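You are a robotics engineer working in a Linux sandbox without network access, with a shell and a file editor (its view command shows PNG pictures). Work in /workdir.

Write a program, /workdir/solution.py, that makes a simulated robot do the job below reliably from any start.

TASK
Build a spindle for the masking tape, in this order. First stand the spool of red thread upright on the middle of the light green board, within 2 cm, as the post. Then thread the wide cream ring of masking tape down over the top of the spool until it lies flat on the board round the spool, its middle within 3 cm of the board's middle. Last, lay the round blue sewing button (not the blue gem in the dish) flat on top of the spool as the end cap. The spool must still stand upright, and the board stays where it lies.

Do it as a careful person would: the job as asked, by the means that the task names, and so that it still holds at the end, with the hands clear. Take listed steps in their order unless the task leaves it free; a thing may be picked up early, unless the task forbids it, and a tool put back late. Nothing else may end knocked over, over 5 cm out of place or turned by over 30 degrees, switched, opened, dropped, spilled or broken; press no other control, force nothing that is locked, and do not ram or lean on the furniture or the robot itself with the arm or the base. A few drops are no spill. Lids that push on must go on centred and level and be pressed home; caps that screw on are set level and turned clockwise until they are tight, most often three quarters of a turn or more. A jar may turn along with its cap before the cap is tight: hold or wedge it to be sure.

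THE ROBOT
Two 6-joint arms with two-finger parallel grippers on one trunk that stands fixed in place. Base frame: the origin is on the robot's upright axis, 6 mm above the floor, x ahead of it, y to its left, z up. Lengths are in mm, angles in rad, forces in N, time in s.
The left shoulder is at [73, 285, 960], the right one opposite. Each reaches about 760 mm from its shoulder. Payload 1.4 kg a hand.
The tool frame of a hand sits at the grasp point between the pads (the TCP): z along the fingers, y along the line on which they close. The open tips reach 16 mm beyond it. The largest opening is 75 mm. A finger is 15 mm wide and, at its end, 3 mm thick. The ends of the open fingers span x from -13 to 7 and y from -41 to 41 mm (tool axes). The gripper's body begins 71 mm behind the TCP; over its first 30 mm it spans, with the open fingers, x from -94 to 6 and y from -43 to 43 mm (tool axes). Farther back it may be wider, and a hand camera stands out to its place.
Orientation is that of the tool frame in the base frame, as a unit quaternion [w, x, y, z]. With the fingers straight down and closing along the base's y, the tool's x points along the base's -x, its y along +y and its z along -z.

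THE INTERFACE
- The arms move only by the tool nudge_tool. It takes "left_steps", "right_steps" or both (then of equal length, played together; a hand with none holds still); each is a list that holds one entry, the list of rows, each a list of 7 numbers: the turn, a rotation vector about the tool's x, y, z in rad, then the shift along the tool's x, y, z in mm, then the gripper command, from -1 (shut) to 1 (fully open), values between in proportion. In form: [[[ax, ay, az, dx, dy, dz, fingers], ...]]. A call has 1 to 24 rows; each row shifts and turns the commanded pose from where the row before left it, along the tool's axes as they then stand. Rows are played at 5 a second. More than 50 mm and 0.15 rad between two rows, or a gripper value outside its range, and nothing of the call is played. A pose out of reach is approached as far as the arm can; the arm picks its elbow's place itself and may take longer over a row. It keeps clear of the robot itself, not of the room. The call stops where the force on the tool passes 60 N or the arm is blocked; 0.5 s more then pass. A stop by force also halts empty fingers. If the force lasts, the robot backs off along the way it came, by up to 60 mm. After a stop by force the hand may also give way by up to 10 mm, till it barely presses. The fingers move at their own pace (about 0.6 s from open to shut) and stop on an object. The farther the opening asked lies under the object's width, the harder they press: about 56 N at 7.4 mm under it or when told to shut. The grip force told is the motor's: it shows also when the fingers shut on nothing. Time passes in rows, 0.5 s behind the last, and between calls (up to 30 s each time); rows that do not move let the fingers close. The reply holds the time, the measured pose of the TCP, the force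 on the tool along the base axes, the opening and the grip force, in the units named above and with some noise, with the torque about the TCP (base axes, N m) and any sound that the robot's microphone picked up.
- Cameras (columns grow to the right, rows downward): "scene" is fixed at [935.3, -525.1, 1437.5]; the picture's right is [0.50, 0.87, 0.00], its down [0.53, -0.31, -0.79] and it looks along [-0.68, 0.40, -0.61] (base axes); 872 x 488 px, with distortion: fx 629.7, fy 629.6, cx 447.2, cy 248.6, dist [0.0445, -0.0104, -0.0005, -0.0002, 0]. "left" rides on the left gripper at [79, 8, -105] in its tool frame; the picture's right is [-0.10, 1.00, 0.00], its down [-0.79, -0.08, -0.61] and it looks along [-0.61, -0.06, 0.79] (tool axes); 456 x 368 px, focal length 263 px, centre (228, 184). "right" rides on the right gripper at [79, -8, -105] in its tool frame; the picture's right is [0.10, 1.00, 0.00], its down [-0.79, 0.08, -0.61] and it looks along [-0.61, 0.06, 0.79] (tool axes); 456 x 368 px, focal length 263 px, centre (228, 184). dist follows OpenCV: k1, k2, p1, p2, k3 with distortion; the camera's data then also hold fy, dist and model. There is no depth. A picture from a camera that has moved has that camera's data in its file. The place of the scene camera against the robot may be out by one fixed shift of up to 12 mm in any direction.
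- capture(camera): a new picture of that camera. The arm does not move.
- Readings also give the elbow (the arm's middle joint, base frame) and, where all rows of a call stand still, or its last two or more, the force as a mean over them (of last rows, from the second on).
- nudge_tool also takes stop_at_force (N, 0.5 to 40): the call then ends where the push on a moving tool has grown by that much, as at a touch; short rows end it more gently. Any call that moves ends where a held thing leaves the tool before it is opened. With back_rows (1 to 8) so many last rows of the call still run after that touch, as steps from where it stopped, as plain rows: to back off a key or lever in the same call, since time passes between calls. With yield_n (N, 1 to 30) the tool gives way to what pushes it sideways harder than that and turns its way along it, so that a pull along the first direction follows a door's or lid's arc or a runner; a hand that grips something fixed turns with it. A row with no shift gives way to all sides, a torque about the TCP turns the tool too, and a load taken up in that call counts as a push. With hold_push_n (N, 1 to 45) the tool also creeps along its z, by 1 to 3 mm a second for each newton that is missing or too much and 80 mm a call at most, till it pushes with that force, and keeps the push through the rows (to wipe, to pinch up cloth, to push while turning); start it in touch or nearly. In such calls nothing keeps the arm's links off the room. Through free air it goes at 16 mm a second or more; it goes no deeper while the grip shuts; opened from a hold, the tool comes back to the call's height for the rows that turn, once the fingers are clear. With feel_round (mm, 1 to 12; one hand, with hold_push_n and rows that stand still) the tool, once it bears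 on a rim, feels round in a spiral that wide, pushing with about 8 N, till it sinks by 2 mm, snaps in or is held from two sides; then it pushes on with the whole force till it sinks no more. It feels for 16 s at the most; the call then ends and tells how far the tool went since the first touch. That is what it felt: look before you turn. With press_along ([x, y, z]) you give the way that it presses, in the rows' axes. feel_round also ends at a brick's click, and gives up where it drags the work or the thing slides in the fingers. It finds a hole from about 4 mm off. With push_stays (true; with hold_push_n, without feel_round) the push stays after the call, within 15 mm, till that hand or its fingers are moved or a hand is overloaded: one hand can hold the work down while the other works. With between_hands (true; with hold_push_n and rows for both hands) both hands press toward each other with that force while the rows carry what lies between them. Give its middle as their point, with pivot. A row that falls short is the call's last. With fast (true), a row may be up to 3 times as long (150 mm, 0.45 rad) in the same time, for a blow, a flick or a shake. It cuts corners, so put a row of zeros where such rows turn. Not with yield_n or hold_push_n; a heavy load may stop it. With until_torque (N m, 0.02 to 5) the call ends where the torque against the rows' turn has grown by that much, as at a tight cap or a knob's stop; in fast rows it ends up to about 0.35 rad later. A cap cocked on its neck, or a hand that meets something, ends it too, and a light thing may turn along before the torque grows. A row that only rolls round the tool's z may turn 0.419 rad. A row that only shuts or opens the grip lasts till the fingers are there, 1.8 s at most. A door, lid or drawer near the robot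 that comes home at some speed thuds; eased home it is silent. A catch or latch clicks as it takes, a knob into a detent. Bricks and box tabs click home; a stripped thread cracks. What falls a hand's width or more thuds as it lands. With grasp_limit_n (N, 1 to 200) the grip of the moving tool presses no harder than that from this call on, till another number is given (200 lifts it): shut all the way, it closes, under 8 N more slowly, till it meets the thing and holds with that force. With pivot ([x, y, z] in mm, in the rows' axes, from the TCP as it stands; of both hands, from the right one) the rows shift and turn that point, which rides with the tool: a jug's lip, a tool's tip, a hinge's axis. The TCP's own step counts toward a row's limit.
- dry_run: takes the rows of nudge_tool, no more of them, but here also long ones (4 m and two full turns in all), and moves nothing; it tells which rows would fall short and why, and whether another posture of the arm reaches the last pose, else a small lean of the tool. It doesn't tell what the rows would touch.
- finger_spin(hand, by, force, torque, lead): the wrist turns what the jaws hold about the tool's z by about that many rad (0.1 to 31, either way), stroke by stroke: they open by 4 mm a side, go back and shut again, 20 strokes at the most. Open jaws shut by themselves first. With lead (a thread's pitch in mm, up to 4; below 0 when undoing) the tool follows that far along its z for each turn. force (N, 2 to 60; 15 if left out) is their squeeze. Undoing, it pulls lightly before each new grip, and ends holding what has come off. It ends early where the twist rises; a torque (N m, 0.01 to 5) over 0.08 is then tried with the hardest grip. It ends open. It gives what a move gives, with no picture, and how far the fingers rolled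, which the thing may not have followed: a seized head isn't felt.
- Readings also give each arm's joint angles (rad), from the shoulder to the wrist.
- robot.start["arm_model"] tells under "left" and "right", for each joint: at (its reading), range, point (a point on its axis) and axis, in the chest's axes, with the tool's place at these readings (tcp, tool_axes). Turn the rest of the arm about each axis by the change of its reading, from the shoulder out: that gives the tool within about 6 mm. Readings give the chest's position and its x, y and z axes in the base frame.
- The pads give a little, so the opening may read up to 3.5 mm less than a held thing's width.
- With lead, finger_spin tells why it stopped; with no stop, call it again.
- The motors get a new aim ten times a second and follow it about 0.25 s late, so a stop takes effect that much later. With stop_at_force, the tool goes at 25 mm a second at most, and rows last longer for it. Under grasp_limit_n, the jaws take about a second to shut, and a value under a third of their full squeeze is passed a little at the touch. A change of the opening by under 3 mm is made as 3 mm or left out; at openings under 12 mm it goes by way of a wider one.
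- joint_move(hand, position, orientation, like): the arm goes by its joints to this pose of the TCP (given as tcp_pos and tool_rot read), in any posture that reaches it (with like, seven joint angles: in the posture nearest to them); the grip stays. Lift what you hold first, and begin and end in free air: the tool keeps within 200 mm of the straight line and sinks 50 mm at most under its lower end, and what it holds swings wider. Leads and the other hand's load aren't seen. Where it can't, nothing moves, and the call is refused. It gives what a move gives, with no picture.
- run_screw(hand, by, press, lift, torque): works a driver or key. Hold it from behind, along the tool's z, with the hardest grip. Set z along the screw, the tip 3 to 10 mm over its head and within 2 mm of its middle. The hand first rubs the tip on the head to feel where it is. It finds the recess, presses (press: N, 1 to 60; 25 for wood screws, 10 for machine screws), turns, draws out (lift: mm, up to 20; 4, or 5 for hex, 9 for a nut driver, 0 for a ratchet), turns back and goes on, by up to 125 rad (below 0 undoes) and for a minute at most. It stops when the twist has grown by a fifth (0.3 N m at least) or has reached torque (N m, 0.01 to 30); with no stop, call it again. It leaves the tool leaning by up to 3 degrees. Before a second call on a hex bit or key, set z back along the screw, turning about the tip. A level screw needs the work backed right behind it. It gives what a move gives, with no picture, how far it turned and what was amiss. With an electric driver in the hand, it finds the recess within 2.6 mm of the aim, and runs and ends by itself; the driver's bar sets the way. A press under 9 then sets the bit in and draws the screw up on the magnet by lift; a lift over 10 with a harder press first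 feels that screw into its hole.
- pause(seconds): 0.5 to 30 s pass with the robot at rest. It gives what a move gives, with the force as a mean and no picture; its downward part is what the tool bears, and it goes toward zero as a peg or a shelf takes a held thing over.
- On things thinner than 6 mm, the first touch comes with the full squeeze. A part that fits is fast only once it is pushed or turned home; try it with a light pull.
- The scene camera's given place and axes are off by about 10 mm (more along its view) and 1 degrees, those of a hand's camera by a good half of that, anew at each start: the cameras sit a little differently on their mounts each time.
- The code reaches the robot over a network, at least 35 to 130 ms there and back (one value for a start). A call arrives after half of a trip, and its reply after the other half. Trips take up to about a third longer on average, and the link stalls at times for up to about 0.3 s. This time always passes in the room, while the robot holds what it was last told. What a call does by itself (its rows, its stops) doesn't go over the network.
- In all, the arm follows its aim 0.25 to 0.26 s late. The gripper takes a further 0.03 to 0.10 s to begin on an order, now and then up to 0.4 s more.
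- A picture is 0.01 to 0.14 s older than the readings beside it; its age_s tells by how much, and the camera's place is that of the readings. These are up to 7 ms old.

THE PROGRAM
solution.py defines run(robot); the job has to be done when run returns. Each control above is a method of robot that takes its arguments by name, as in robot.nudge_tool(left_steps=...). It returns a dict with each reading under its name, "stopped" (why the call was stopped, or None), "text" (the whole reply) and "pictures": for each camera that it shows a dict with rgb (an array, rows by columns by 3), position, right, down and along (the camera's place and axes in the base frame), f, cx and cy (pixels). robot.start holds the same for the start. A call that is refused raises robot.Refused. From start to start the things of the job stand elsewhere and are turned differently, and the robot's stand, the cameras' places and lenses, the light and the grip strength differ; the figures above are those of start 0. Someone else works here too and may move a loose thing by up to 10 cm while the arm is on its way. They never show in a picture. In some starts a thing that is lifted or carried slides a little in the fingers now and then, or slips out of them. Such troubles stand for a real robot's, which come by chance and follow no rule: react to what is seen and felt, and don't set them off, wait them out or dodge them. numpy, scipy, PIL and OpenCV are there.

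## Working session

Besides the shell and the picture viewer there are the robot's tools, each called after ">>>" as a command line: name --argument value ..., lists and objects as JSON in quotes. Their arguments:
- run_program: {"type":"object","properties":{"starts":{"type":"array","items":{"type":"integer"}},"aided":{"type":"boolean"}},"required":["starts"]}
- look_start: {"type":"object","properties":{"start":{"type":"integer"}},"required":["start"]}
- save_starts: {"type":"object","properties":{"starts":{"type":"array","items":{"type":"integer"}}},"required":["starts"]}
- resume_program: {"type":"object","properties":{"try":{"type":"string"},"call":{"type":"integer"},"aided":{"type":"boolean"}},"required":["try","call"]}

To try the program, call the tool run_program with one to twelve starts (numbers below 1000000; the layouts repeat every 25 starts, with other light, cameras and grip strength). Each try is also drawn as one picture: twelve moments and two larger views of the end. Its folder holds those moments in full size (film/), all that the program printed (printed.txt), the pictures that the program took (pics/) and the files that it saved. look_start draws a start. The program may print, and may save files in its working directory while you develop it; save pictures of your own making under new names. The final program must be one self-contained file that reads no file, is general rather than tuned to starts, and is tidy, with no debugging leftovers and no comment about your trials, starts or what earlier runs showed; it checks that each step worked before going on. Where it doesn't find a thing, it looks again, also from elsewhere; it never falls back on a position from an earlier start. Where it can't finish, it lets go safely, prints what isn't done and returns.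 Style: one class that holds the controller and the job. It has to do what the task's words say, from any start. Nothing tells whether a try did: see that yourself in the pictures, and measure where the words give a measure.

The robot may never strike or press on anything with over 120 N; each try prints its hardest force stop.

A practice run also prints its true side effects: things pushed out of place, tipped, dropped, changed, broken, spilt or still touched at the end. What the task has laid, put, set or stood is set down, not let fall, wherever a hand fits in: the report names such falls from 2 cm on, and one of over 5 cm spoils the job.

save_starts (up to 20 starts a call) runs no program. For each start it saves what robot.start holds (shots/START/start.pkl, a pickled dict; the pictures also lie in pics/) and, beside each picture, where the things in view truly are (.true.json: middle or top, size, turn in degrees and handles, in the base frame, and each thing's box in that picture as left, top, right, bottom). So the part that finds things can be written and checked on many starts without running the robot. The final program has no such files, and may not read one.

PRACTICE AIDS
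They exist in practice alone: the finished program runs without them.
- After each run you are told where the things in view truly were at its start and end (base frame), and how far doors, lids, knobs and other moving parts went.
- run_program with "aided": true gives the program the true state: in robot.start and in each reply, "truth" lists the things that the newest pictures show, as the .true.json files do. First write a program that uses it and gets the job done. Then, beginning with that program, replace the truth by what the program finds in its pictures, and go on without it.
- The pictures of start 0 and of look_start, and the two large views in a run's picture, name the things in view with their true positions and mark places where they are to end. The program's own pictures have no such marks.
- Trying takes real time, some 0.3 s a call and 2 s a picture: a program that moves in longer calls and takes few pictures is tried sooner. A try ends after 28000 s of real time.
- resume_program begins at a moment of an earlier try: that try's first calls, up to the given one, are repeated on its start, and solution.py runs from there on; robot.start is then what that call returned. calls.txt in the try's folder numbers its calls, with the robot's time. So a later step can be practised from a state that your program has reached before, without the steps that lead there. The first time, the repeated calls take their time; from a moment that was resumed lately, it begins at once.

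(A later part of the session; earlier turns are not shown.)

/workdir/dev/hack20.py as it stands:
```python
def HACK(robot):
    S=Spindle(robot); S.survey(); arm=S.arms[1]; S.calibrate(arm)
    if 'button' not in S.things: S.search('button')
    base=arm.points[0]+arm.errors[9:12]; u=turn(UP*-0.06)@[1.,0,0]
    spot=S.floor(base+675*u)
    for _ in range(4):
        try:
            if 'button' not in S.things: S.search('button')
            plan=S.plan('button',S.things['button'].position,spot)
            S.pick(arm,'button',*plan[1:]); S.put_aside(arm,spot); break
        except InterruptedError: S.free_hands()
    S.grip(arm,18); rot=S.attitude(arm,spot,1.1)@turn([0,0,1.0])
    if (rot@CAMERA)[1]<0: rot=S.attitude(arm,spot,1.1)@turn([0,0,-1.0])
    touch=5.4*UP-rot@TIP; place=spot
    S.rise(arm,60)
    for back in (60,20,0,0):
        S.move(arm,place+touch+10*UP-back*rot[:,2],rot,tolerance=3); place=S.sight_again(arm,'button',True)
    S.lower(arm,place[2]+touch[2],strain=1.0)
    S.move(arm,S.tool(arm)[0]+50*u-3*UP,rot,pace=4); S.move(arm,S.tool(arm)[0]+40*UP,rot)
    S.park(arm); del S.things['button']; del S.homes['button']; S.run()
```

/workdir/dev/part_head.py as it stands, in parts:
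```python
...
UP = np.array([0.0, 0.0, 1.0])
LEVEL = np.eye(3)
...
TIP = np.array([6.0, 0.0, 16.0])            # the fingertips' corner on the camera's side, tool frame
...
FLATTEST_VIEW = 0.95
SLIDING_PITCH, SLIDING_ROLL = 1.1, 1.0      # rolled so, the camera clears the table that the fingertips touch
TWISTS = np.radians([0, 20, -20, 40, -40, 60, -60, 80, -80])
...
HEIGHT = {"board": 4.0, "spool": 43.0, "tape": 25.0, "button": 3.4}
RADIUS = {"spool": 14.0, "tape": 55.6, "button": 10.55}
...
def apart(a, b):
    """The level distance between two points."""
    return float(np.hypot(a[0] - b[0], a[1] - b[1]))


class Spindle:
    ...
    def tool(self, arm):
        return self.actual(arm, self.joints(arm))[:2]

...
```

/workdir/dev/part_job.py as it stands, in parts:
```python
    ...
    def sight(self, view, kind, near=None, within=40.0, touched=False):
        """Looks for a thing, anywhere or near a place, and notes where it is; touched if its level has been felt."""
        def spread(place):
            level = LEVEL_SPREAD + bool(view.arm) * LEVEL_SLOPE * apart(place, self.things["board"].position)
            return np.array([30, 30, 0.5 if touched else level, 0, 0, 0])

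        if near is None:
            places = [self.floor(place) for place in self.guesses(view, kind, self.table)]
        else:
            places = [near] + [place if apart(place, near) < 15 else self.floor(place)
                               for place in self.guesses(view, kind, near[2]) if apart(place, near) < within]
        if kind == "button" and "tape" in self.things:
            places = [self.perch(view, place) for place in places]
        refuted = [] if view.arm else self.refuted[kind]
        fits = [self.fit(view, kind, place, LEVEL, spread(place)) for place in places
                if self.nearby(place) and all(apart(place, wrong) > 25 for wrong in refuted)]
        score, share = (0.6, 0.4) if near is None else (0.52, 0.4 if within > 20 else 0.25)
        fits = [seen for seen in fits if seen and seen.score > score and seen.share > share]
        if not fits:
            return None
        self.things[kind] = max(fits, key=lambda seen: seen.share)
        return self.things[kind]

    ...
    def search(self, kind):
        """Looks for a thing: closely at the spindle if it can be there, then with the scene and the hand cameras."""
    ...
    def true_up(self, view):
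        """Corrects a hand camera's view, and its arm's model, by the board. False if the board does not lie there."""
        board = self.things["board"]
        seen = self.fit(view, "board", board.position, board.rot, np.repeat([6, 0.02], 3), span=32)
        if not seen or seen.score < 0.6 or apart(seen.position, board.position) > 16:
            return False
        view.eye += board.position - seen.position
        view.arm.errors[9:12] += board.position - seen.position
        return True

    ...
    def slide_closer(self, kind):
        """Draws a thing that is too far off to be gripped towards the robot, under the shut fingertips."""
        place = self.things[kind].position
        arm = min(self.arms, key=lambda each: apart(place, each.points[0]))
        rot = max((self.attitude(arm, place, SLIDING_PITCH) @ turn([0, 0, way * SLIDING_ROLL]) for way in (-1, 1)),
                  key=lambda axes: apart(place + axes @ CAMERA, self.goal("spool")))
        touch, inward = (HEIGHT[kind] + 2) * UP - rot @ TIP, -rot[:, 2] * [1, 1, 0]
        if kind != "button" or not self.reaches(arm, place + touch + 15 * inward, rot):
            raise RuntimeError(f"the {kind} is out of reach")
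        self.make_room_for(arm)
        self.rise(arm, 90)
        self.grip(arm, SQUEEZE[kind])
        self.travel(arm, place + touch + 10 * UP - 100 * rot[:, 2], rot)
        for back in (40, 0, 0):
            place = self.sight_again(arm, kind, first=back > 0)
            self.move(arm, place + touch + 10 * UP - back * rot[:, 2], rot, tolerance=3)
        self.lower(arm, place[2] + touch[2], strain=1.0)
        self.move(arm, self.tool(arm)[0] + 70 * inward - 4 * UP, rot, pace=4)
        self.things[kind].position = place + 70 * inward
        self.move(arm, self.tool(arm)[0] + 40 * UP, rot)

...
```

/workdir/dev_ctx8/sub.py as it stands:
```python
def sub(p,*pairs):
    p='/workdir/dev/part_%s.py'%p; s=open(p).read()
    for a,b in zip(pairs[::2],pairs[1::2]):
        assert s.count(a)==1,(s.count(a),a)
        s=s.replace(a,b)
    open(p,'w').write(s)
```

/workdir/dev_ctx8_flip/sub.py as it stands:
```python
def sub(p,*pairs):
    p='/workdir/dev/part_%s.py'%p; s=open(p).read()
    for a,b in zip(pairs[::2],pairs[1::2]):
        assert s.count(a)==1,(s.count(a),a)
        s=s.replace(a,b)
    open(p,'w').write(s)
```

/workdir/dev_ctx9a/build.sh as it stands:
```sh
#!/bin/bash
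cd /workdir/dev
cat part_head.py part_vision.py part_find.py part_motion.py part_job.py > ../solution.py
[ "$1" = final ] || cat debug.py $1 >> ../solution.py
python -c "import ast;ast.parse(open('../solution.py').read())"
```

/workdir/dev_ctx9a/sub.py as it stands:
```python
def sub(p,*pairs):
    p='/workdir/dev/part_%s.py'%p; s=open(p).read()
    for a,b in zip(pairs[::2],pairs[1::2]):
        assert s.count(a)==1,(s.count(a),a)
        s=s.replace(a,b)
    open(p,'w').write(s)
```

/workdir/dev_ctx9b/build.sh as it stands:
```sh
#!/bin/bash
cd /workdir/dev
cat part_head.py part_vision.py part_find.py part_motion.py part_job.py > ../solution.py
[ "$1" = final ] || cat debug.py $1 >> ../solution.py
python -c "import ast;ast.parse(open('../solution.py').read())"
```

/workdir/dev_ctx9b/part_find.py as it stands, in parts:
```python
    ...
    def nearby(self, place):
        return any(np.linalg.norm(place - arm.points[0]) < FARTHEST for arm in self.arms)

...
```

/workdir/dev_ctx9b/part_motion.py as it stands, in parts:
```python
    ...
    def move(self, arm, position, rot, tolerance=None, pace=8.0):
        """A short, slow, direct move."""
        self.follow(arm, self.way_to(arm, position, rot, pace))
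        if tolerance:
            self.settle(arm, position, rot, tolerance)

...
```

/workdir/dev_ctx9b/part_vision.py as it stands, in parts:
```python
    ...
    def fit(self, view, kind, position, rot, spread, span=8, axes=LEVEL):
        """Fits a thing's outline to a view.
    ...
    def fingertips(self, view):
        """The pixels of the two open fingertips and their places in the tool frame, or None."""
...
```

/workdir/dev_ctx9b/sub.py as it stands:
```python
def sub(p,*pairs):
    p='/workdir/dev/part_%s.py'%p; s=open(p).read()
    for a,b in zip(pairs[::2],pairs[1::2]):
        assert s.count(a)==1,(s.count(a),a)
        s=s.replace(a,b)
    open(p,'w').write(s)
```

```bash
cd /workdir && for s in 22 47 9; do awk '/put_aside/{f=1} f&&/grip/{g=1} g{print} /take_stock/{if(g)exit}' runs/045_start$s/trace.txt | grep -a -v settle | sed 's/ spool\[.* button/ button/' | cut -c1-170; grep -a "plan(button" runs/045_start$s/trace.txt; done
```

```text
#46 grip(left, 18) -> 0.00 
#47 move(left, [709.2 236.3 852.4], R(p51.4), pace=15) -> None calls 1 err [-3.5 -0.0 -3.2]
#49 move(left, [681.9 232.7 845.1], R(p63.0), tolerance=3) -> None calls 2 err [-0.858 0.314 0.131]
#50 look -> view50 button[755.8 226.0 791.7] t0
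#50 sight(view50, button, [748.3 231.1 792.4], 140, False) -> <[753.3 229.4 793.2] tilt 0.0 s0.98/0.98> 
#51 move(left, [722.3 227.4 827.8], R(p63.0), tolerance=3) -> None calls 1 err [-0.543 -1.029 -0.694]
#52 look -> view52 button[755.8 226.0 791.7] t0
#52 sight(view52, button, [753.3 229.4 793.2], 140, False) -> <[751.8 229.3 792.7] tilt 0.0 s0.98/0.98> 
#53 move(left, [738.6 225.6 818.3], R(p63.0), tolerance=3) -> None calls 1 err [-1.926 -1.155 0.502]
#54 look -> view54 button[755.8 226.0 791.7] t0
#54 sight(view54, button, [751.8 229.3 792.7], 140, False) -> <[751.9 229.3 792.1] tilt 0.0 s1.00/1.00> 
#55 move(left, [738.7 225.6 817.7], R(p63.0), tolerance=3) -> None calls 1 err [-0.573 1.234 0.008]
#56 look -> view56 button[755.8 226.0 791.7] t0
#56 sight(view56, button, [751.9 229.3 792.1], 140, False) -> <[752.2 232.1 793.0] tilt 0.0 s1.00/1.00> 
  #57 move(left, [738.1 226.8 807.6], R(p62.9), pace=4) -> None calls 1 err [1.4 -0.2 3.0]
#63 lower(left, 808.58, strain=1.00) -> None calls 7 at [740.4 226.5 806.6] F [-2.1, 0.1, 2.2] lag [-0.002 0.023 -0.001 0.014 -0.006 -0.000]
#64 move(left, [790.3 223.5 803.6], R(p63.0), pace=4) -> None calls 1 err [-0.059 -0.115 0.695]
#65 move(left, [790.3 223.4 844.3], R(p63.0)) -> None calls 1 err [0.498 0.557 1.504]
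#66 move(left, [765.7 226.5 902.4], R(p63.3), pace=15) -> None calls 1 err [-3.6 1.0 -8.0]
#67 travel(left, [314.5 271.6 983.5], R(p2.9), pace=40) -> None calls 1 err [-1.7 -1.2 3.6]
#67 t91 take_stock()
#14 plan(button, [723.4 193.2 792.4], [748.3 231.1 792.4]) -> (left, 0.87, -1) 
  #159 plan(button, [760.3 222.7 792.4], [629.1 87.7 839.4]) -> (left, 0.87, 0) 
#50 grip(left, 18) -> 0.00 
#51 move(left, [711.0 245.7 865.7], R(p52.7), pace=15) -> None calls 1 err [0.560 0.837 0.767]
#54 move(left, [679.2 242.7 858.5], R(p63.0), tolerance=3) -> None calls 3 err [0.663 1.784 1.226]
#55 look -> view55 button[755.3 237.6 805.0] t0
#55 sight(view55, button, [745.6 242.2 805.7], 140, False) -> <[755.7 238.5 808.4] tilt 0.0 s0.98/0.98> 
#56 move(left, [724.8 236.1 843.0], R(p63.0), tolerance=3) -> None calls 1 err [-0.237 -0.264 -0.268]
#57 look -> view57 button[755.3 237.6 805.0] t0
#57 sight(view57, button, [755.7 238.5 808.4], 140, False) -> <[753.1 241.2 808.2] tilt 0.0 s0.96/0.96> 
#58 move(left, [739.9 237.2 833.8], R(p63.0), tolerance=3) -> None calls 1 err [0.376 -1.742 1.297]
#59 look -> view59 button[755.3 237.6 805.0] t0
#59 sight(view59, button, [753.1 241.2 808.2], 140, False) -> <[754.9 243.0 808.7] tilt 0.0 s0.98/0.98> 
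#60 move(left, [741.8 239.1 834.3], R(p63.0), tolerance=3) -> None calls 1 err [0.017 0.990 0.581]
#61 look -> view61 button[755.3 237.6 805.0] t0
#61 sight(view61, button, [754.9 243.0 808.7], 140, False) -> <[752.8 245.8 808.7] tilt 0.0 s1.00/1.00> 
  #62 move(left, [741.8 240.1 823.3], R(p63.1), pace=4) -> None calls 1 err [2.0 -0.5 5.9]
#68 lower(left, 824.26, strain=1.00) -> None calls 7 at [744.1 239.5 823.2] F [-1.2, 0.4, 2.4] lag [0.001 0.023 0.002 0.010 0.003 0.000]
#69 move(left, [794.0 236.5 820.2], R(p63.0), pace=4) -> None calls 1 err [0.056 -0.068 2.433]
#70 move(left, [794.0 236.4 862.6], R(p63.0)) -> None calls 1 err [0.688 2.447 2.974]
#71 move(left, [772.4 240.7 915.7], R(p63.4), pace=15) -> None calls 1 err [-2.4 -0.2 -7.1]
#72 travel(left, [311.8 282.6 992.8], R(p2.9), pace=40) -> None calls 1 err [-2.6 0.3 4.5]
#72 t104 take_stock()
#14 plan(button, [718.1 209.6 805.7], [745.6 242.2 805.7]) -> (left, 0.87, 0) 
  #190 plan(button, [754.8 239.1 805.7], [621.7 102.0 853.1]) -> (left, 0.87, 0) 
#56 grip(left, 18) -> 0.00 
#57 move(left, [707.1 244.9 869.3], R(p51.1), pace=15) -> None calls 1 err [-3.8 1.0 -5.1]
#59 move(left, [682.8 241.0 862.1], R(p63.0), tolerance=3) -> None calls 2 err [-0.432 -0.894 0.017]
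#60 look -> view60 button[754.0 236.8 808.6] t0
#60 sight(view60, button, [749.2 240.3 809.3], 140, False) -> <[753.5 237.9 811.8] tilt 0.0 s0.98/0.98> 
#61 move(left, [722.6 235.5 846.5], R(p63.0), tolerance=3) -> None calls 1 err [0.651 0.371 -1.883]
#62 look -> view62 button[754.0 236.8 808.6] t0
#62 sight(view62, button, [753.5 237.9 811.8], 140, False) -> <[750.9 241.2 809.3] tilt 0.0 s0.96/0.96> 
#63 move(left, [737.7 237.3 834.8], R(p63.0), tolerance=3) -> None calls 1 err [1.072 0.994 0.707]
#64 look -> view64 button[754.0 236.8 808.6] t0
#64 sight(view64, button, [750.9 241.2 809.3], 140, False) -> <[752.9 241.6 810.1] tilt 0.0 s1.00/1.00> 
#65 move(left, [739.8 237.7 835.7], R(p63.0), tolerance=3) -> None calls 1 err [0.494 -0.575 -0.127]
#66 look -> view66 button[754.0 236.8 808.6] t0
#66 sight(view66, button, [752.9 241.6 810.1], 140, False) -> <[752.9 239.3 810.0] tilt 0.0 s1.00/1.00> 
  #67 move(left, [740.3 237.1 824.6], R(p63.1), pace=4) -> None calls 1 err [1.820 0.938 1.357]
#70 lower(left, 825.57, strain=1.00) -> None calls 4 at [743.5 236.5 825.8] F [0.4, 0.6, 1.3] lag [0.001 0.014 0.004 -0.002 0.002 0.003]
#71 move(left, [793.5 233.5 822.8], R(p63.0), pace=4) -> None calls 1 err [-0.637 1.227 -0.046]
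#72 move(left, [792.8 234.7 862.8], R(p63.0)) -> None calls 1 err [0.580 -0.404 1.263]
#73 move(left, [768.8 236.5 919.3], R(p63.3), pace=15) -> None calls 1 err [-4.0 0.2 -7.5]
#74 travel(left, [315.5 280.8 1003.1], R(p2.9), pace=40) -> None calls 1 err [-3.6 2.4 3.6]
#74 t99 take_stock()
#14 plan(button, [684.0 223.8 809.3], [749.2 240.3 809.3]) -> (left, 0.87, 0) 
  #150 plan(button, [752.8 236.1 809.3], [582.5 4.2 856.5]) -> (left, 0.87, 0) 
```

```bash
cd /workdir && python - <<'EOF'
exec(open('dev/sub.py').read())
sub('head','''SLIDING_PITCH, SLIDING_ROLL = 1.1, 1.0 ''','''SLIDING_PITCH, SLIDING_ROLL = 1.13, 1.0''')
sub('job','''towards the robot, under the shut fingertips."""''','''towards the robot, with the shut fingertips behind it."""''',
'''        touch, inward = (HEIGHT[kind] + 2) * UP - rot @ TIP, -rot[:, 2] * [1, 1, 0]
''','''        inward = -rot[:, 2] * [1, 1, 0] / np.sin(SLIDING_PITCH)
        touch = HEIGHT[kind] * UP - (RADIUS[kind] + 4) * inward - rot @ TIP
''','''        self.move(arm, self.tool(arm)[0] + 70 * inward - 4 * UP, rot, pace=4)
        self.things[kind].position = place + 70 * inward
''','''        self.move(arm, self.tool(arm)[0] + 55 * inward - 3 * UP, rot, pace=4)
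        self.things[kind].position = place + 50 * inward
''','''        fits = [self.fit(view, kind, place, LEVEL, spread(place)) for place in places
                if self.nearby(place) and all(apart(place, wrong) > 25 for wrong in refuted)]
''','''        fits = [self.fit(view, kind, place, LEVEL, spread(place), span) for place in places
                if self.nearby(place) and all(apart(place, wrong) > 25 for wrong in refuted)
                for span in ((8, 28) if place is near else (8,))]
''')
s=open('dev/hack20.py').read().replace("touch=5.4*UP-rot@TIP","touch=2*UP-16*u-rot@TIP").replace("+50*u-3*UP","+36*u-3*UP")
open('dev/hack20.py','w').write(s)
EOF
dev/build.sh hack20.py; python dev/show.py 2 runs/045_start47 131 61
```

```text
(no output)
```

View /tmp/m.png

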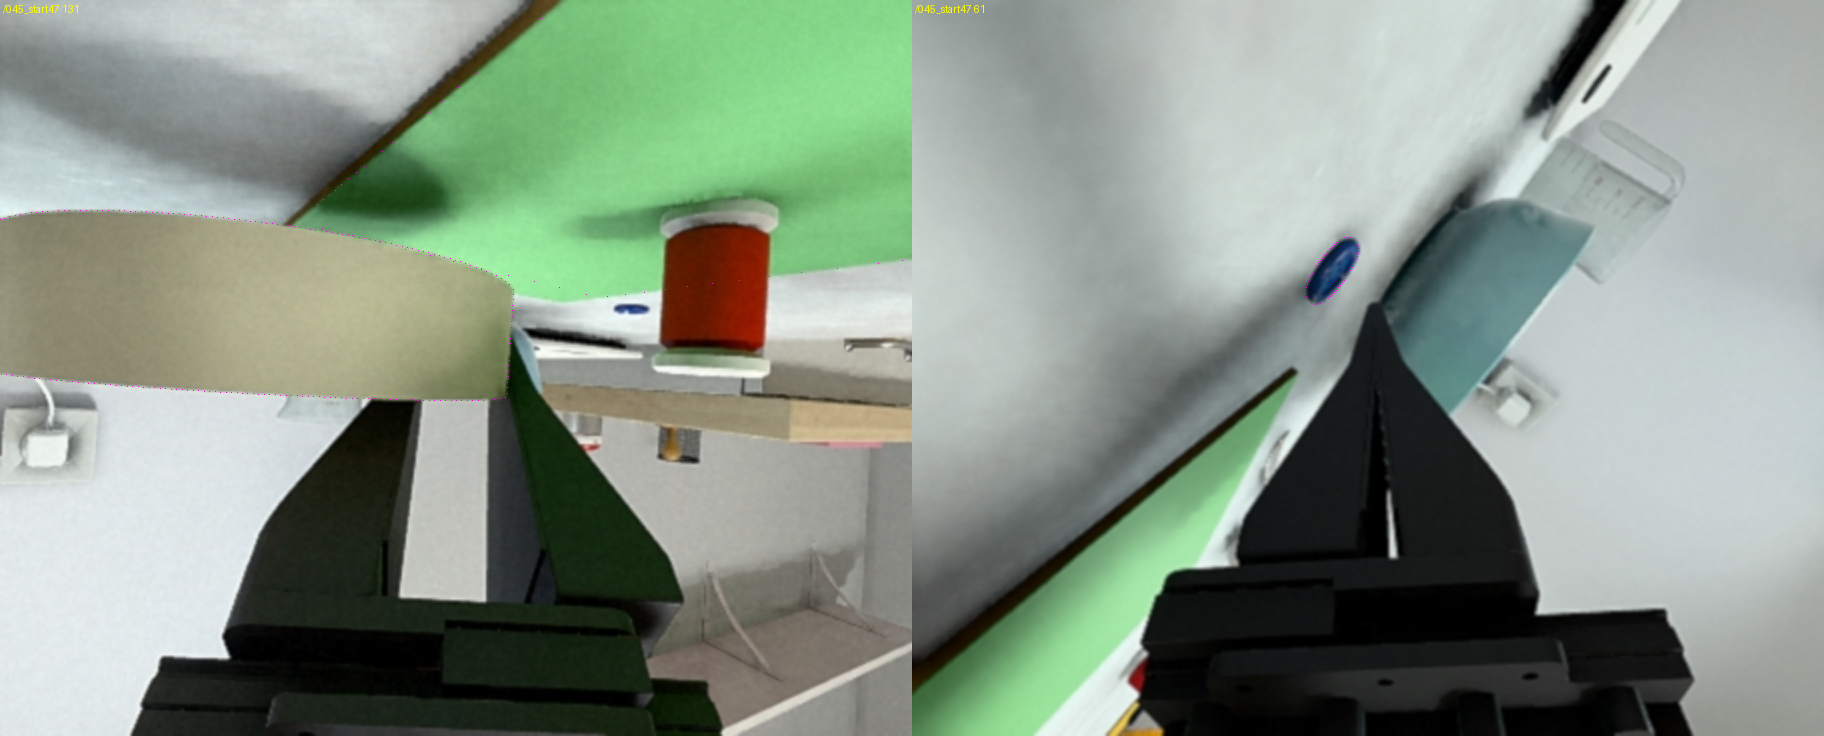

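>>> run_program --starts '[22,47,9]' --aided true

```text
start 22: the program ran to its end; ended at 368 s after 254 calls; force stops 0; side effects: none; picture: runs/046_start22/film.png
truly, at the start (base frame, mm): thread spool middle [752.0, -120.0, 807.0], turned -161.0 degrees; small green backdrop board middle [612.0, 109.0, 788.0], turned -179.0 degrees; masking tape middle [660.0, -372.0, 798.0], turned -21.0 degrees; button middle [714.0, 218.0, 787.0], turned 166.0 degrees
truly, at the end (base frame, mm): thread spool middle [614.0, 109.0, 811.0], turned -139.0 degrees; small green backdrop board middle [612.0, 109.0, 788.0], turned -179.0 degrees; masking tape middle [615.0, 119.0, 802.0], turned 22.0 degrees; button middle [616.0, 108.0, 834.0], turned 153.0 degrees
truly, parts that move: kitchen scale tare button slides from 0 (shut) to 2 (open) mm: -0 at the start, -0 to -0 on the way, -0 at the end; rubber roll turns from 0 (shut) to 360 (open) degrees: 0 at the start, 0 to 0 on the way, 0 at the end
The spindle is built.
calls 254 real 327

start 47: the program ran to its end; ended at 357 s after 225 calls; force stops 0; side effects: none; picture: runs/046_start47/film.png
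truly, at the start (base frame, mm): thread spool middle [752.0, -120.0, 807.0], turned -161.0 degrees; small green backdrop board middle [612.0, 109.0, 788.0], turned -179.0 degrees; masking tape middle [660.0, -372.0, 798.0], turned -21.0 degrees; button middle [714.0, 218.0, 787.0], turned 166.0 degrees
truly, at the end (base frame, mm): thread spool middle [605.0, 104.0, 811.0], turned -139.0 degrees; small green backdrop board middle [612.0, 109.0, 788.0], turned -179.0 degrees; masking tape middle [606.0, 113.0, 802.0], turned 23.0 degrees; button middle [602.0, 104.0, 834.0], turned 118.0 degrees
truly, parts that move: kitchen scale tare button slides from 0 (shut) to 2 (open) mm: -0 at the start, -0 to -0 on the way, -0 at the end; rubber roll turns from 0 (shut) to 360 (open) degrees: 0 at the start, 0 to 0 on the way, 0 at the end
The spindle is built.
calls 225 real 316

start 9: the program ran to its end; ended at 368 s after 238 calls; force stops 0; side effects: none; picture: runs/046_start9/film.png
truly, at the start (base frame, mm): thread spool middle [653.0, -268.0, 803.0], turned 5.0 degrees; small green backdrop board middle [567.0, 23.0, 784.0], turned -107.0 degrees; masking tape middle [517.0, -294.0, 794.0], turned -69.0 degrees; button middle [674.0, 244.0, 783.0], turned 136.0 degrees
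truly, at the end (base frame, mm): thread spool middle [569.0, 24.0, 807.0], turned 34.0 degrees; small green backdrop board middle [567.0, 23.0, 784.0], turned -107.0 degrees; masking tape middle [569.0, 31.0, 798.0], turned -34.0 degrees; button middle [568.0, 25.0, 830.0], turned 115.0 degrees
truly, parts that move: kitchen scale tare button slides from 0 (shut) to 2 (open) mm: -0 at the start, -0 to -0 on the way, -0 at the end; rubber roll turns from 0 (shut) to 360 (open) degrees: 0 at the start, 0 to 0 on the way, 0 at the end
Trying again: the button is not where it was
The spindle is built.
calls 238 real 330
```

```bash
cd /workdir && for s in 22 47 9; do awk '/slide_closer/{f=1} f{print} /pick\(/{if(f)g=1} /sight/{if(g)exit}' runs/046_start$s/trace.txt | grep -a -v -E "settle|None $" | sed 's/ spool\[.* button/ button/' | cut -c1-150; done; python - <<'EOF'
import re,glob,numpy as np,os
R={}
for d in sorted(glob.glob('runs/0[34]*_start*')):
    if not os.path.exists(d+'/trace.txt'): continue
    prev=''
    for l in open(d+'/trace.txt',errors='ignore'):
        m=re.match(r'\s*#\d+ t\d+ (\w+)',l)
        if m: sect=m.group(1)
        if 'true_up' in l and 'True' in l:
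            m=re.search(r'tilt ([\d.]+) s([\d.]+)/([\d.]+)',prev); R.setdefault(sect,[]).append([float(x) for x in m.groups()])
        prev=l
for k,v in R.items():
    v=np.array(v); print(k,len(v),'share',np.percentile(v[:,2],[0,2,10,50]),'tilt',np.percentile(v[:,0],[50,90,99,100]).round(1))
EOF
```

```text
  #198 t280 slide_closer(button)
    #199 travel(right, [334.6 -323.7 974.2], R(p2.9), pace=40) -> None calls 1 err [-2.321 0.819 0.315]
    #200 grip(left, 18.00) -> 0.00 
    #202 travel(left, [711.7 228.9 857.2], R(p64.7)) -> None calls 2 err [-0.318 0.672 0.356]
    #203 look -> view203 button[791.8 228.0 791.7] t0
    #203 sight(view203, button, [800.8 225.0 791.4], 140, False) -> <[791.4 233.2 794.9] tilt 0.0 s0.98/0.98> 
    #204 move(left, [756.4 231.7 835.1], R(p64.7), tolerance=3) -> None calls 1 err [0.260 0.099 -1.729]
    #205 look -> view205 button[791.8 228.0 791.7] t0
    #205 sight(view205, button, [791.4 233.2 794.9], 140, False) -> <[789.5 235.4 795.9] tilt 0.0 s0.96/0.96> 
    #206 move(left, [790.4 230.2 819.1], R(p64.7), tolerance=3) -> None calls 1 err [-0.349 1.957 1.044]
    #207 look -> view207 button[791.8 228.0 791.7] t0
    #207 sight(view207, button, [789.5 235.4 795.9], 140, False) -> <[792.0 233.6 794.7] tilt 0.0 s0.98/0.98> 
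    #208 move(left, [792.9 228.4 817.9], R(p64.7), tolerance=3) -> None calls 1 err [1.093 -1.053 2.131]
      #209 move(left, [794.0 227.4 806.9], R(p64.6), pace=4) -> None calls 1 err [2.4 -0.2 6.3]
    #214 lower(left, 807.90, strain=1.00) -> None calls 6 at [796.5 227.2 808.3] F [2.7, 0.5, 1.0] lag [0.002 0.021 0.002 0.013 -0.001 0.003]
    #215 move(left, [741.8 232.8 805.3], R(p64.7), pace=4) -> None calls 1 err [1.7 1.3 4.4]
    #216 move(left, [743.4 234.1 849.7], R(p64.7)) -> None calls 1 err [-4.7 -1.8 -8.8]
#216 t320 work_on(button)
  #216 plan(button, [742.2 238.7 794.7], [629.8 87.0 839.7]) -> (left, 0.84, 0) 
  #216 t320 pick(left, button, 0.84, 0)
    #217 move(left, [720.2 234.1 882.4], R(p63.6), pace=15) -> None calls 1 err [-1.8 -0.3 -4.5]
    #219 travel(left, [649.5 247.0 890.2], R(p48.0), clearance=10, pace=30) -> None calls 1 err [-2.190 -0.319 -2.667]
    #220 look -> view220 button[740.8 235.0 791.7] t0
    #220 sight(view220, button, [742.2 238.7 794.7], 140, False) -> <[740.4 238.5 795.2] tilt 0.0 s1.00/1.00> 
  #160 t257 slide_closer(button)
    #161 travel(right, [325.2 -309.8 989.8], R(p2.9), pace=40) -> None calls 1 err [-1.114 1.641 -0.614]
    #162 grip(left, 18.00) -> 0.00 
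    #164 travel(left, [721.4 238.7 870.8], R(p64.7)) -> None calls 2 err [-2.8 0.5 -4.0]
    #165 look -> view165 button[788.3 236.6 805.0] t0
    #165 sight(view165, button, [810.5 236.2 805.0], 140, False) -> <[788.9 241.7 808.3] tilt 0.0 s0.96/0.96> 
    #166 move(left, [753.9 239.6 848.6], R(p64.7), tolerance=3) -> None calls 1 err [-0.268 0.051 0.455]
    #167 look -> view167 button[788.3 236.6 805.0] t0
    #167 sight(view167, button, [788.9 241.7 808.3], 140, False) -> <[788.5 242.2 808.6] tilt 0.0 s0.96/0.96> 
    #168 move(left, [789.5 237.1 831.8], R(p64.7), tolerance=3) -> None calls 1 err [-1.024 -0.362 -0.251]
    #169 look -> view169 button[788.3 236.6 805.0] t0
    #169 sight(view169, button, [788.5 242.2 808.6], 140, False) -> <[792.1 240.7 808.5] tilt 0.0 s0.98/0.98> 
    #170 move(left, [793.1 235.5 831.7], R(p64.7), tolerance=3) -> None calls 1 err [-0.869 -0.777 -0.349]
      #171 move(left, [792.3 234.8 820.7], R(p64.9), pace=4) -> None calls 1 err [2.2 0.8 6.3]
    #176 lower(left, 821.65, strain=1.00) -> None calls 6 at [794.5 234.1 821.2] F [-2.5, 0.5, 3.0] lag [-0.002 0.022 0.000 0.012 -0.002 0.002]
    #177 move(left, [739.7 238.8 818.2], R(p64.7), pace=4) -> None calls 1 err [2.5 1.2 4.6]
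    #178 move(left, [742.2 240.0 862.8], R(p64.7)) -> None calls 1 err [-3.1 -1.0 -8.1]
#178 t296 work_on(button)
  #178 plan(button, [742.3 244.9 808.5], [613.8 95.4 853.0]) -> (left, 0.84, 0) 
  #178 t296 pick(left, button, 0.84, 0)
    #179 move(left, [720.6 240.6 895.7], R(p64.0), pace=15) -> None calls 1 err [-0.753 -0.056 -0.224]
    #181 travel(left, [649.5 252.4 904.0], R(p48.0), clearance=10, pace=30) -> None calls 1 err [-1.632 -1.683 -0.295]
    #182 look -> view182 button[739.3 243.6 805.0] t0
    #182 sight(view182, button, [742.3 244.9 808.5], 140, False) -> <[740.7 247.2 807.9] tilt 0.0 s1.00/1.00> 
  #161 t224 slide_closer(button)
    #162 travel(right, [321.7 -317.7 1003.1], R(p2.9), pace=40) -> None calls 1 err [-0.821 -0.599 0.510]
    #163 grip(left, 18.00) -> 0.00 
    #165 travel(left, [706.3 249.2 874.3], R(p64.7)) -> None calls 2 err [0.273 -0.100 -0.035]
    #166 look -> view166 button[796.0 239.8 808.6] t0
    #166 sight(view166, button, [795.4 247.9 808.5], 140, False) -> <[796.9 242.5 808.8] tilt 0.0 s0.98/0.98> 
    #167 move(left, [761.9 240.0 849.0], R(p64.7), tolerance=3) -> None calls 1 err [-0.682 -0.605 -0.987]
    #168 look -> view168 button[780.0 165.8 808.6] t0
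    #168 sight(view168, button, [796.9 242.5 808.8], 140, False) -> <[778.4 168.7 809.8] tilt 0.0 s1.00/0.70> 
    XX #168 slide_closer InterruptedError('the button is not where it was')
#168 t246 take_stock()
  #168 t246 free_hands()
    #170 move(left, [730.8 241.9 919.3], R(p65.1), pace=15) -> None calls 1 err [0.500 0.351 -1.644]
  #170 t250 survey()
    #171 look -> view171 button[780.0 165.8 808.6] t0
    #171 fit board -> <[579.1 2.2 811.4] tilt 0.4 s0.97/0.97> 
#171 t250 work_on(button)
  #171 t250 calibrate(right)
  #171 t250 calibrate(left)
#171 t250 search(button)
  #172 look -> view172 button[780.0 165.8 808.6] t0
  #173 travel(left, [318.7 283.0 1002.4], R(p2.9), pace=40) -> None calls 1 err [-1.996 0.190 1.376]
  #174 look -> view174 button[780.0 165.8 808.6] t0
  #175 travel(right, [230.9 -505.7 1003.1], R(p2.9), pace=40) -> None calls 1 err [-0.100 0.696 0.288]
  #176 travel(left, [227.9 471.0 1002.4], R(p2.9), pace=40) -> None calls 1 err [-0.552 -0.140 1.556]
  #177 look -> view177 button[780.0 165.8 808.6] t0
  #177 t268 calibrate(right)
  #178 travel(left, [318.7 283.0 1002.4], R(p2.9), pace=40) -> None calls 1 err [-1.2 0.1 -3.8]
  #179 travel(right, [500.3 -32.6 965.5], R(p18.0), pace=40) -> None calls 1 err [0.9 3.3 -0.1]
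  #180 look -> view180 button[780.0 165.8 808.6] t0
  #180 sight(view180, button) -> <[780.1 170.6 809.3] tilt 0.0 s1.00/1.00> 
#180 t276 work_on(button)
  #180 t276 slide_closer(button)
    #181 travel(right, [321.7 -317.7 1003.1], R(p2.9), pace=40) -> None calls 1 err [-0.538 1.162 0.292]
    #182 grip(left, 18.00) -> 0.20 
    #184 travel(left, [691.7 181.4 875.2], R(p64.7)) -> None calls 2 err [0.426 -2.195 1.348]
    #185 look -> view185 button[780.0 165.8 808.6] t0
    #185 sight(view185, button, [780.1 170.6 809.3], 140, False) -> <[782.8 165.2 809.5] tilt 0.0 s0.95/0.95> 
    #186 move(left, [747.7 166.4 849.8], R(p64.7), tolerance=3) -> None calls 1 err [0.072 0.221 0.867]
    #187 look -> view187 button[780.0 165.8 808.6] t0
    #187 sight(view187, button, [782.8 165.2 809.5], 140, False) -> <[780.8 166.8 809.8] tilt 0.0 s0.95/0.95> 
    #188 move(left, [781.3 161.6 833.0], R(p64.7), tolerance=3) -> None calls 1 err [-0.589 -2.448 0.473]
    #189 look -> view189 button[780.0 165.8 808.6] t0
    #189 sight(view189, button, [780.8 166.8 809.8], 140, False) -> <[780.9 166.1 809.5] tilt 0.0 s1.00/0.61> 
    #190 move(left, [781.5 160.9 832.6], R(p64.7), tolerance=3) -> None calls 1 err [0.423 -0.544 -0.073]
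      #191 move(left, [781.9 160.3 821.6], R(p64.8), pace=4) -> None calls 1 err [1.4 -0.8 3.2]
    #197 lower(left, 822.63, strain=1.00) -> None calls 7 at [785.0 159.2 822.8] F [4.5, -0.7, 0.8] lag [-0.004 0.011 0.016 0.026 -0.010 0.001]
    #198 move(left, [730.8 168.9 819.8], R(p64.7), pace=4) -> None calls 1 err [3.2 -1.9 5.1]
    #199 move(left, [734.1 167.0 864.9], R(p64.7)) -> None calls 1 err [-2.4 0.8 -5.4]
#199 t317 work_on(button)
  #199 plan(button, [731.7 175.0 809.5], [582.3 4.9 856.4]) -> (left, 0.80, 0) 
  #199 t317 pick(left, button, 0.80, 0)
    #200 move(left, [714.0 170.8 899.3], R(p64.1), pace=15) -> None calls 1 err [0.901 -0.555 -0.893]
    #202 travel(left, [643.6 191.4 908.3], R(p46.0), clearance=10, pace=30) -> None calls 1 err [0.495 -2.377 -0.718]
    #203 look -> view203 button[732.0 177.8 808.6] t0
    #203 sight(view203, button, [731.7 175.0 809.5], 140, False) -> <[730.9 178.7 810.5] tilt 0.0 s1.00/1.00> 
stand_spool 97 share [0.15   0.1592 0.19   0.25  ] tilt [0.2 0.4 0.6 0.6]
inspect 487 share [0.25 0.3  0.37 0.47] tilt [0.2 0.4 0.8 1.1]
lay_button 248 share [0.11 0.12 0.13 0.21] tilt [0.2 0.4 0.6 0.7]
thread_tape 29 share [0.12  0.12  0.136 0.17 ] tilt [0.3 1.9 2.3 2.4]
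survey 2 share [0.55   0.5504 0.552  0.56  ] tilt [0.2 0.3 0.3 0.3]
```

```bash
cd /workdir && python - <<'EOF'
exec(open('dev/sub.py').read())
sub('job','''        if not seen or seen.score < 0.6 or apart(seen.position, board.position) > 16:
''','''        if not (seen and seen.score > 0.6 and apart(seen.position, board.position) < 16
                and apart(seen.rot[:, 2], UP) < 0.022):
''')
EOF
dev/build.sh
```

```text
(no output)
```

>>> run_program --starts '[7016,7017,7018,7020,7021,7023,7024,7006,7008,7004,7014,7022]' --aided true

```text
start 7016: the program ran to its end; ended at 183 s after 138 calls; force stops 0; side effects: none; picture: runs/047_start7016/film.png
truly, at the start (base frame, mm): thread spool middle [614.0, -154.0, 796.0], turned 120.0 degrees; small green backdrop board middle [435.0, -30.0, 777.0], turned 92.0 degrees; masking tape middle [409.0, -341.0, 787.0], turned 64.0 degrees; button middle [463.0, 281.0, 777.0], turned -119.0 degrees; spoon middle [617.0, -8.0, 784.0], turned -83.0 degrees; soaking bowl middle [685.0, 161.0, 804.0], turned -91.0 degrees; water bead pouch middle [705.0, -226.0, 781.0]; orange tape liner middle [691.0, -340.0, 785.0], its own corners [[637.0, -318.0, 785.0], [640.0, -369.0, 785.0], [745.0, -363.0, 785.0], [742.0, -312.0, 785.0]], 100% lying open; clear phone case middle [705.0, -339.0, 780.0], turned -87.0 degrees; phone middle [705.0, -339.0, 780.0], turned -87.0 degrees
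truly, at the end (base frame, mm): thread spool middle [438.0, -28.0, 800.0], turned 141.0 degrees; small green backdrop board middle [435.0, -30.0, 777.0], turned 92.0 degrees; masking tape middle [439.0, -20.0, 791.0], turned 113.0 degrees; button middle [437.0, -31.0, 824.0], turned -157.0 degrees; orange tape liner middle [691.0, -340.0, 785.0], its own corners [[637.0, -318.0, 785.0], [640.0, -369.0, 785.0], [745.0, -363.0, 785.0], [742.0, -312.0, 785.0]], 100% lying open; clear phone case middle [705.0, -339.0, 780.0], turned -87.0 degrees; soaking bowl middle [685.0, 161.0, 804.0], turned -91.0 degrees; phone middle [705.0, -339.0, 780.0], turned -87.0 degrees; spoon middle [617.0, -8.0, 784.0], turned -83.0 degrees; water bead pouch middle [705.0, -226.0, 781.0]
truly, parts that move: rubber roll turns from 0 (shut) to 360 (open) degrees: 0 at the start, 0 to 0 on the way, 0 at the end; kitchen scale tare button slides from 0 (shut) to 2 (open) mm: -0 at the start, -0 to -0 on the way, -0 at the end
Trying again: the tape is not where it was
The spindle is built.
calls 138 real 204

start 7017: the program ran to its end; ended at 165 s after 120 calls; force stops 0; side effects: none; picture: runs/047_start7017/film.png
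truly, at the start (base frame, mm): thread spool middle [650.0, -264.0, 805.0], turned 148.0 degrees; small green backdrop board middle [575.0, -2.0, 786.0], turned 91.0 degrees; masking tape middle [534.0, -241.0, 796.0], turned -161.0 degrees; button middle [488.0, 208.0, 786.0], turned 6.0 degrees
truly, at the end (base frame, mm): thread spool middle [581.0, 3.0, 809.0], turned 175.0 degrees; small green backdrop board middle [575.0, -2.0, 786.0], turned 91.0 degrees; masking tape middle [580.0, 8.0, 800.0], turned -134.0 degrees; button middle [584.0, 1.0, 833.0], turned -11.0 degrees
truly, parts that move: rubber roll turns from 0 (shut) to 360 (open) degrees: 0 at the start, 0 to 0 on the way, 0 at the end
The spindle is built.
calls 120 real 177

start 7018: the program ran to its end; ended at 204 s after 157 calls; force stops 0; side effects: none; picture: runs/047_start7018/film.png
truly, at the start (base frame, mm): thread spool middle [491.0, -137.0, 795.0], turned 88.0 degrees; small green backdrop board middle [557.0, 107.0, 775.0], turned -88.0 degrees; masking tape middle [511.0, -268.0, 786.0], turned -115.0 degrees; button middle [516.0, 399.0, 775.0], turned 71.0 degrees
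truly, at the end (base frame, mm): thread spool middle [565.0, 104.0, 799.0], turned 112.0 degrees; small green backdrop board middle [557.0, 107.0, 775.0], turned -88.0 degrees; masking tape middle [558.0, 115.0, 790.0], turned -78.0 degrees; button middle [566.0, 103.0, 822.0], turned 36.0 degrees
truly, parts that move: kitchen scale tare button slides from 0 (shut) to 2 (open) mm: -0 at the start, -0 to -0 on the way, -0 at the end
The spindle is built.
calls 157 real 227

start 7020: the program ran to its end; ended at 170 s after 119 calls; force stops 0; side effects: none; picture: runs/047_start7020/film.png
truly, at the start (base frame, mm): thread spool middle [654.0, -255.0, 800.0], turned 82.0 degrees; small green backdrop board middle [467.0, 131.0, 781.0], turned -68.0 degrees; masking tape middle [519.0, -267.0, 791.0], turned 32.0 degrees; button middle [366.0, 312.0, 781.0], turned 139.0 degrees
truly, at the end (base frame, mm): thread spool middle [470.0, 133.0, 804.0], turned 125.0 degrees; small green backdrop board middle [467.0, 131.0, 781.0], turned -68.0 degrees; masking tape middle [469.0, 140.0, 795.0], turned 80.0 degrees; button middle [470.0, 133.0, 828.0], turned 114.0 degrees
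truly, parts that move: rubber roll turns from 0 (shut) to 360 (open) degrees: 0 at the start, 0 to 0 on the way, 0 at the end; kitchen scale tare button slides from 0 (shut) to 2 (open) mm: -0 at the start, -0 to -0 on the way, -0 at the end
The spindle is built.
calls 119 real 183

start 7021: the program ran to its end; ended at 200 s after 150 calls; force stops 0; side effects: none; picture: runs/047_start7021/film.png
truly, at the start (base frame, mm): thread spool middle [718.0, -213.0, 805.0], turned 62.0 degrees; small green backdrop board middle [555.0, -23.0, 785.0], turned -93.0 degrees; masking tape middle [588.0, -306.0, 796.0], turned -85.0 degrees; button middle [484.0, 263.0, 785.0], turned -158.0 degrees
truly, at the end (base frame, mm): thread spool middle [553.0, -29.0, 809.0], turned 81.0 degrees; small green backdrop board middle [555.0, -23.0, 785.0], turned -93.0 degrees; masking tape middle [555.0, -20.0, 800.0], turned -55.0 degrees; button middle [554.0, -32.0, 832.0], turned 173.0 degrees
truly, parts that move: kitchen scale tare button slides from 0 (shut) to 2 (open) mm: -0 at the start, -0 to -0 on the way, -0 at the end; rubber roll turns from 0 (shut) to 360 (open) degrees: 0 at the start, 0 to 0 on the way, 0 at the end
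Trying again: the tape is not where it was
The spindle is built.
calls 150 real 223

start 7023: the program ran to its end; ended at 213 s after 161 calls; force stops 0; side effects: none; picture: runs/047_start7023/film.png
truly, at the start (base frame, mm): thread spool middle [689.0, -147.0, 804.0], turned 11.0 degrees; small green backdrop board middle [569.0, 36.0, 785.0], turned -88.0 degrees; masking tape middle [641.0, -246.0, 795.0], turned 172.0 degrees; button middle [602.0, 220.0, 784.0], turned 64.0 degrees
truly, at the end (base frame, mm): thread spool middle [570.0, 39.0, 808.0], turned 30.0 degrees; small green backdrop board middle [569.0, 38.0, 785.0], turned -88.0 degrees; masking tape middle [574.0, 49.0, 799.0], turned -158.0 degrees; button middle [573.0, 37.0, 831.0], turned 51.0 degrees
truly, parts that move: kitchen scale tare button slides from 0 (shut) to 2 (open) mm: -0 at the start, -0 to -0 on the way, -0 at the end
Trying again: the tape is not where it was
Trying again: the tape slipped out of the fingers
The spindle is built.
calls 161 real 244

start 7024: the program ran to its end; ended at 147 s after 111 calls; force stops 0; side effects: none; picture: runs/047_start7024/film.png
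truly, at the start (base frame, mm): thread spool middle [584.0, -143.0, 791.0], turned -174.0 degrees; small green backdrop board middle [424.0, 53.0, 772.0], turned -87.0 degrees; masking tape middle [425.0, -339.0, 782.0], turned 122.0 degrees; button middle [392.0, 268.0, 772.0], turned 173.0 degrees; spoon middle [589.0, 63.0, 779.0], turned -79.0 degrees; soaking bowl middle [644.0, 236.0, 800.0], turned -87.0 degrees
truly, at the end (base frame, mm): thread spool middle [424.0, 52.0, 795.0], turned -146.0 degrees; small green backdrop board middle [424.0, 53.0, 772.0], turned -87.0 degrees; masking tape middle [422.0, 58.0, 786.0], turned 176.0 degrees; button middle [424.0, 52.0, 819.0], turned 147.0 degrees; soaking bowl middle [644.0, 236.0, 800.0], turned -87.0 degrees
truly, parts that move: rubber roll turns from 0 (shut) to 360 (open) degrees: 0 at the start, 0 to 0 on the way, 0 at the end; kitchen scale tare button slides from 0 (shut) to 2 (open) mm: -0 at the start, -0 to -0 on the way, -0 at the end
Trying again: the button slipped out of the fingers
The spindle is built.
calls 111 real 161

start 7006: the program ran to its end; ended at 199 s after 151 calls; force stops 0; side effects: none; picture: runs/047_start7006/film.png
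truly, at the start (base frame, mm): thread spool middle [722.0, -231.0, 804.0], turned 46.0 degrees; small green backdrop board middle [597.0, 115.0, 785.0], turned -105.0 degrees; masking tape middle [601.0, -281.0, 795.0], turned -166.0 degrees; button middle [618.0, 353.0, 785.0], turned -150.0 degrees
truly, at the end (base frame, mm): thread spool middle [595.0, 114.0, 808.0], turned 98.0 degrees; small green backdrop board middle [597.0, 115.0, 785.0], turned -105.0 degrees; masking tape middle [593.0, 120.0, 799.0], turned -128.0 degrees; button middle [598.0, 113.0, 832.0], turned -176.0 degrees
truly, parts that move: rubber roll turns from 0 (shut) to 360 (open) degrees: 0 at the start, 0 to 0 on the way, 0 at the end; kitchen scale tare button slides from 0 (shut) to 2 (open) mm: -0 at the start, -0 to -0 on the way, -0 at the end
The spindle is built.
calls 151 real 222

start 7008: the program ran to its end; ended at 159 s after 120 calls; force stops 0; side effects: none; picture: runs/047_start7008/film.png
truly, at the start (base frame, mm): thread spool middle [618.0, -230.0, 795.0], turned -49.0 degrees; small green backdrop board middle [514.0, -8.0, 776.0], turned 94.0 degrees; masking tape middle [542.0, -402.0, 786.0], turned 58.0 degrees; button middle [403.0, 117.0, 776.0], turned -114.0 degrees
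truly, at the end (base frame, mm): thread spool middle [517.0, -9.0, 799.0], turned -24.0 degrees; small green backdrop board middle [514.0, -8.0, 776.0], turned 94.0 degrees; masking tape middle [519.0, -1.0, 790.0], turned 103.0 degrees; button middle [518.0, -8.0, 823.0], turned -129.0 degrees
truly, parts that move: rubber roll turns from 0 (shut) to 360 (open) degrees: 0 at the start, 0 to 0 on the way, 0 at the end
Trying again: the button is not where it was
The spindle is built.
calls 120 real 170

start 7004: the program ran to its end; ended at 169 s after 129 calls; force stops 0; side effects: none; picture: runs/047_start7004/film.png
truly, at the start (base frame, mm): thread spool middle [705.0, -81.0, 792.0], turned 138.0 degrees; small green backdrop board middle [450.0, 51.0, 773.0], turned 125.0 degrees; masking tape middle [529.0, -316.0, 783.0], turned 89.0 degrees; button middle [384.0, 384.0, 773.0], turned 158.0 degrees
truly, at the end (base frame, mm): thread spool middle [452.0, 52.0, 796.0], turned 163.0 degrees; small green backdrop board middle [450.0, 51.0, 773.0], turned 125.0 degrees; masking tape middle [450.0, 56.0, 787.0], turned 136.0 degrees; button middle [451.0, 50.0, 820.0], turned 109.0 degrees; soaking bowl middle [705.0, 246.0, 800.0], turned -84.0 degrees
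truly, parts that move: rubber roll turns from 0 (shut) to 360 (open) degrees: 0 at the start, 0 to 0 on the way, 0 at the end; kitchen scale tare button slides from 0 (shut) to 2 (open) mm: -0 at the start, -0 to -0 on the way, -0 at the end
The spindle is built.
calls 129 real 192

start 7014: the program ran to its end; ended at 168 s after 126 calls; force stops 0; side effects: none; picture: runs/047_start7014/film.png
truly, at the start (base frame, mm): thread spool middle [717.0, -208.0, 809.0], turned 16.0 degrees; small green backdrop board middle [551.0, 56.0, 790.0], turned 101.0 degrees; masking tape middle [551.0, -229.0, 800.0], turned -108.0 degrees; button middle [496.0, 271.0, 790.0], turned 17.0 degrees
truly, at the end (base frame, mm): thread spool middle [553.0, 57.0, 813.0], turned 44.0 degrees; small green backdrop board middle [551.0, 56.0, 790.0], turned 101.0 degrees; masking tape middle [554.0, 65.0, 804.0], turned -81.0 degrees; button middle [555.0, 56.0, 837.0], turned -6.0 degrees
truly, parts that move: rubber roll turns from 0 (shut) to 360 (open) degrees: 0 at the start, 0 to 0 on the way, 0 at the end; kitchen scale tare button slides from 0 (shut) to 2 (open) mm: -0 at the start, -0 to -0 on the way, -0 at the end
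The spindle is built.
calls 126 real 182

start 7022: the program ran to its end; ended at 183 s after 141 calls; force stops 0; side effects: none; picture: runs/047_start7022/film.png
truly, at the start (base frame, mm): thread spool middle [752.0, -120.0, 807.0], turned -161.0 degrees; small green backdrop board middle [612.0, 109.0, 788.0], turned -179.0 degrees; masking tape middle [660.0, -372.0, 798.0], turned -21.0 degrees; button middle [714.0, 218.0, 787.0], turned 166.0 degrees
truly, at the end (base frame, mm): thread spool middle [606.0, 104.0, 811.0], turned -139.0 degrees; small green backdrop board middle [612.0, 109.0, 788.0], turned -179.0 degrees; masking tape middle [606.0, 113.0, 802.0], turned 23.0 degrees; button middle [604.0, 104.0, 834.0], turned 155.0 degrees
truly, parts that move: kitchen scale tare button slides from 0 (shut) to 2 (open) mm: -0 at the start, -0 to -0 on the way, -0 at the end; rubber roll turns from 0 (shut) to 360 (open) degrees: 0 at the start, 0 to 0 on the way, 0 at the end
The spindle is built.
calls 141 real 198
```

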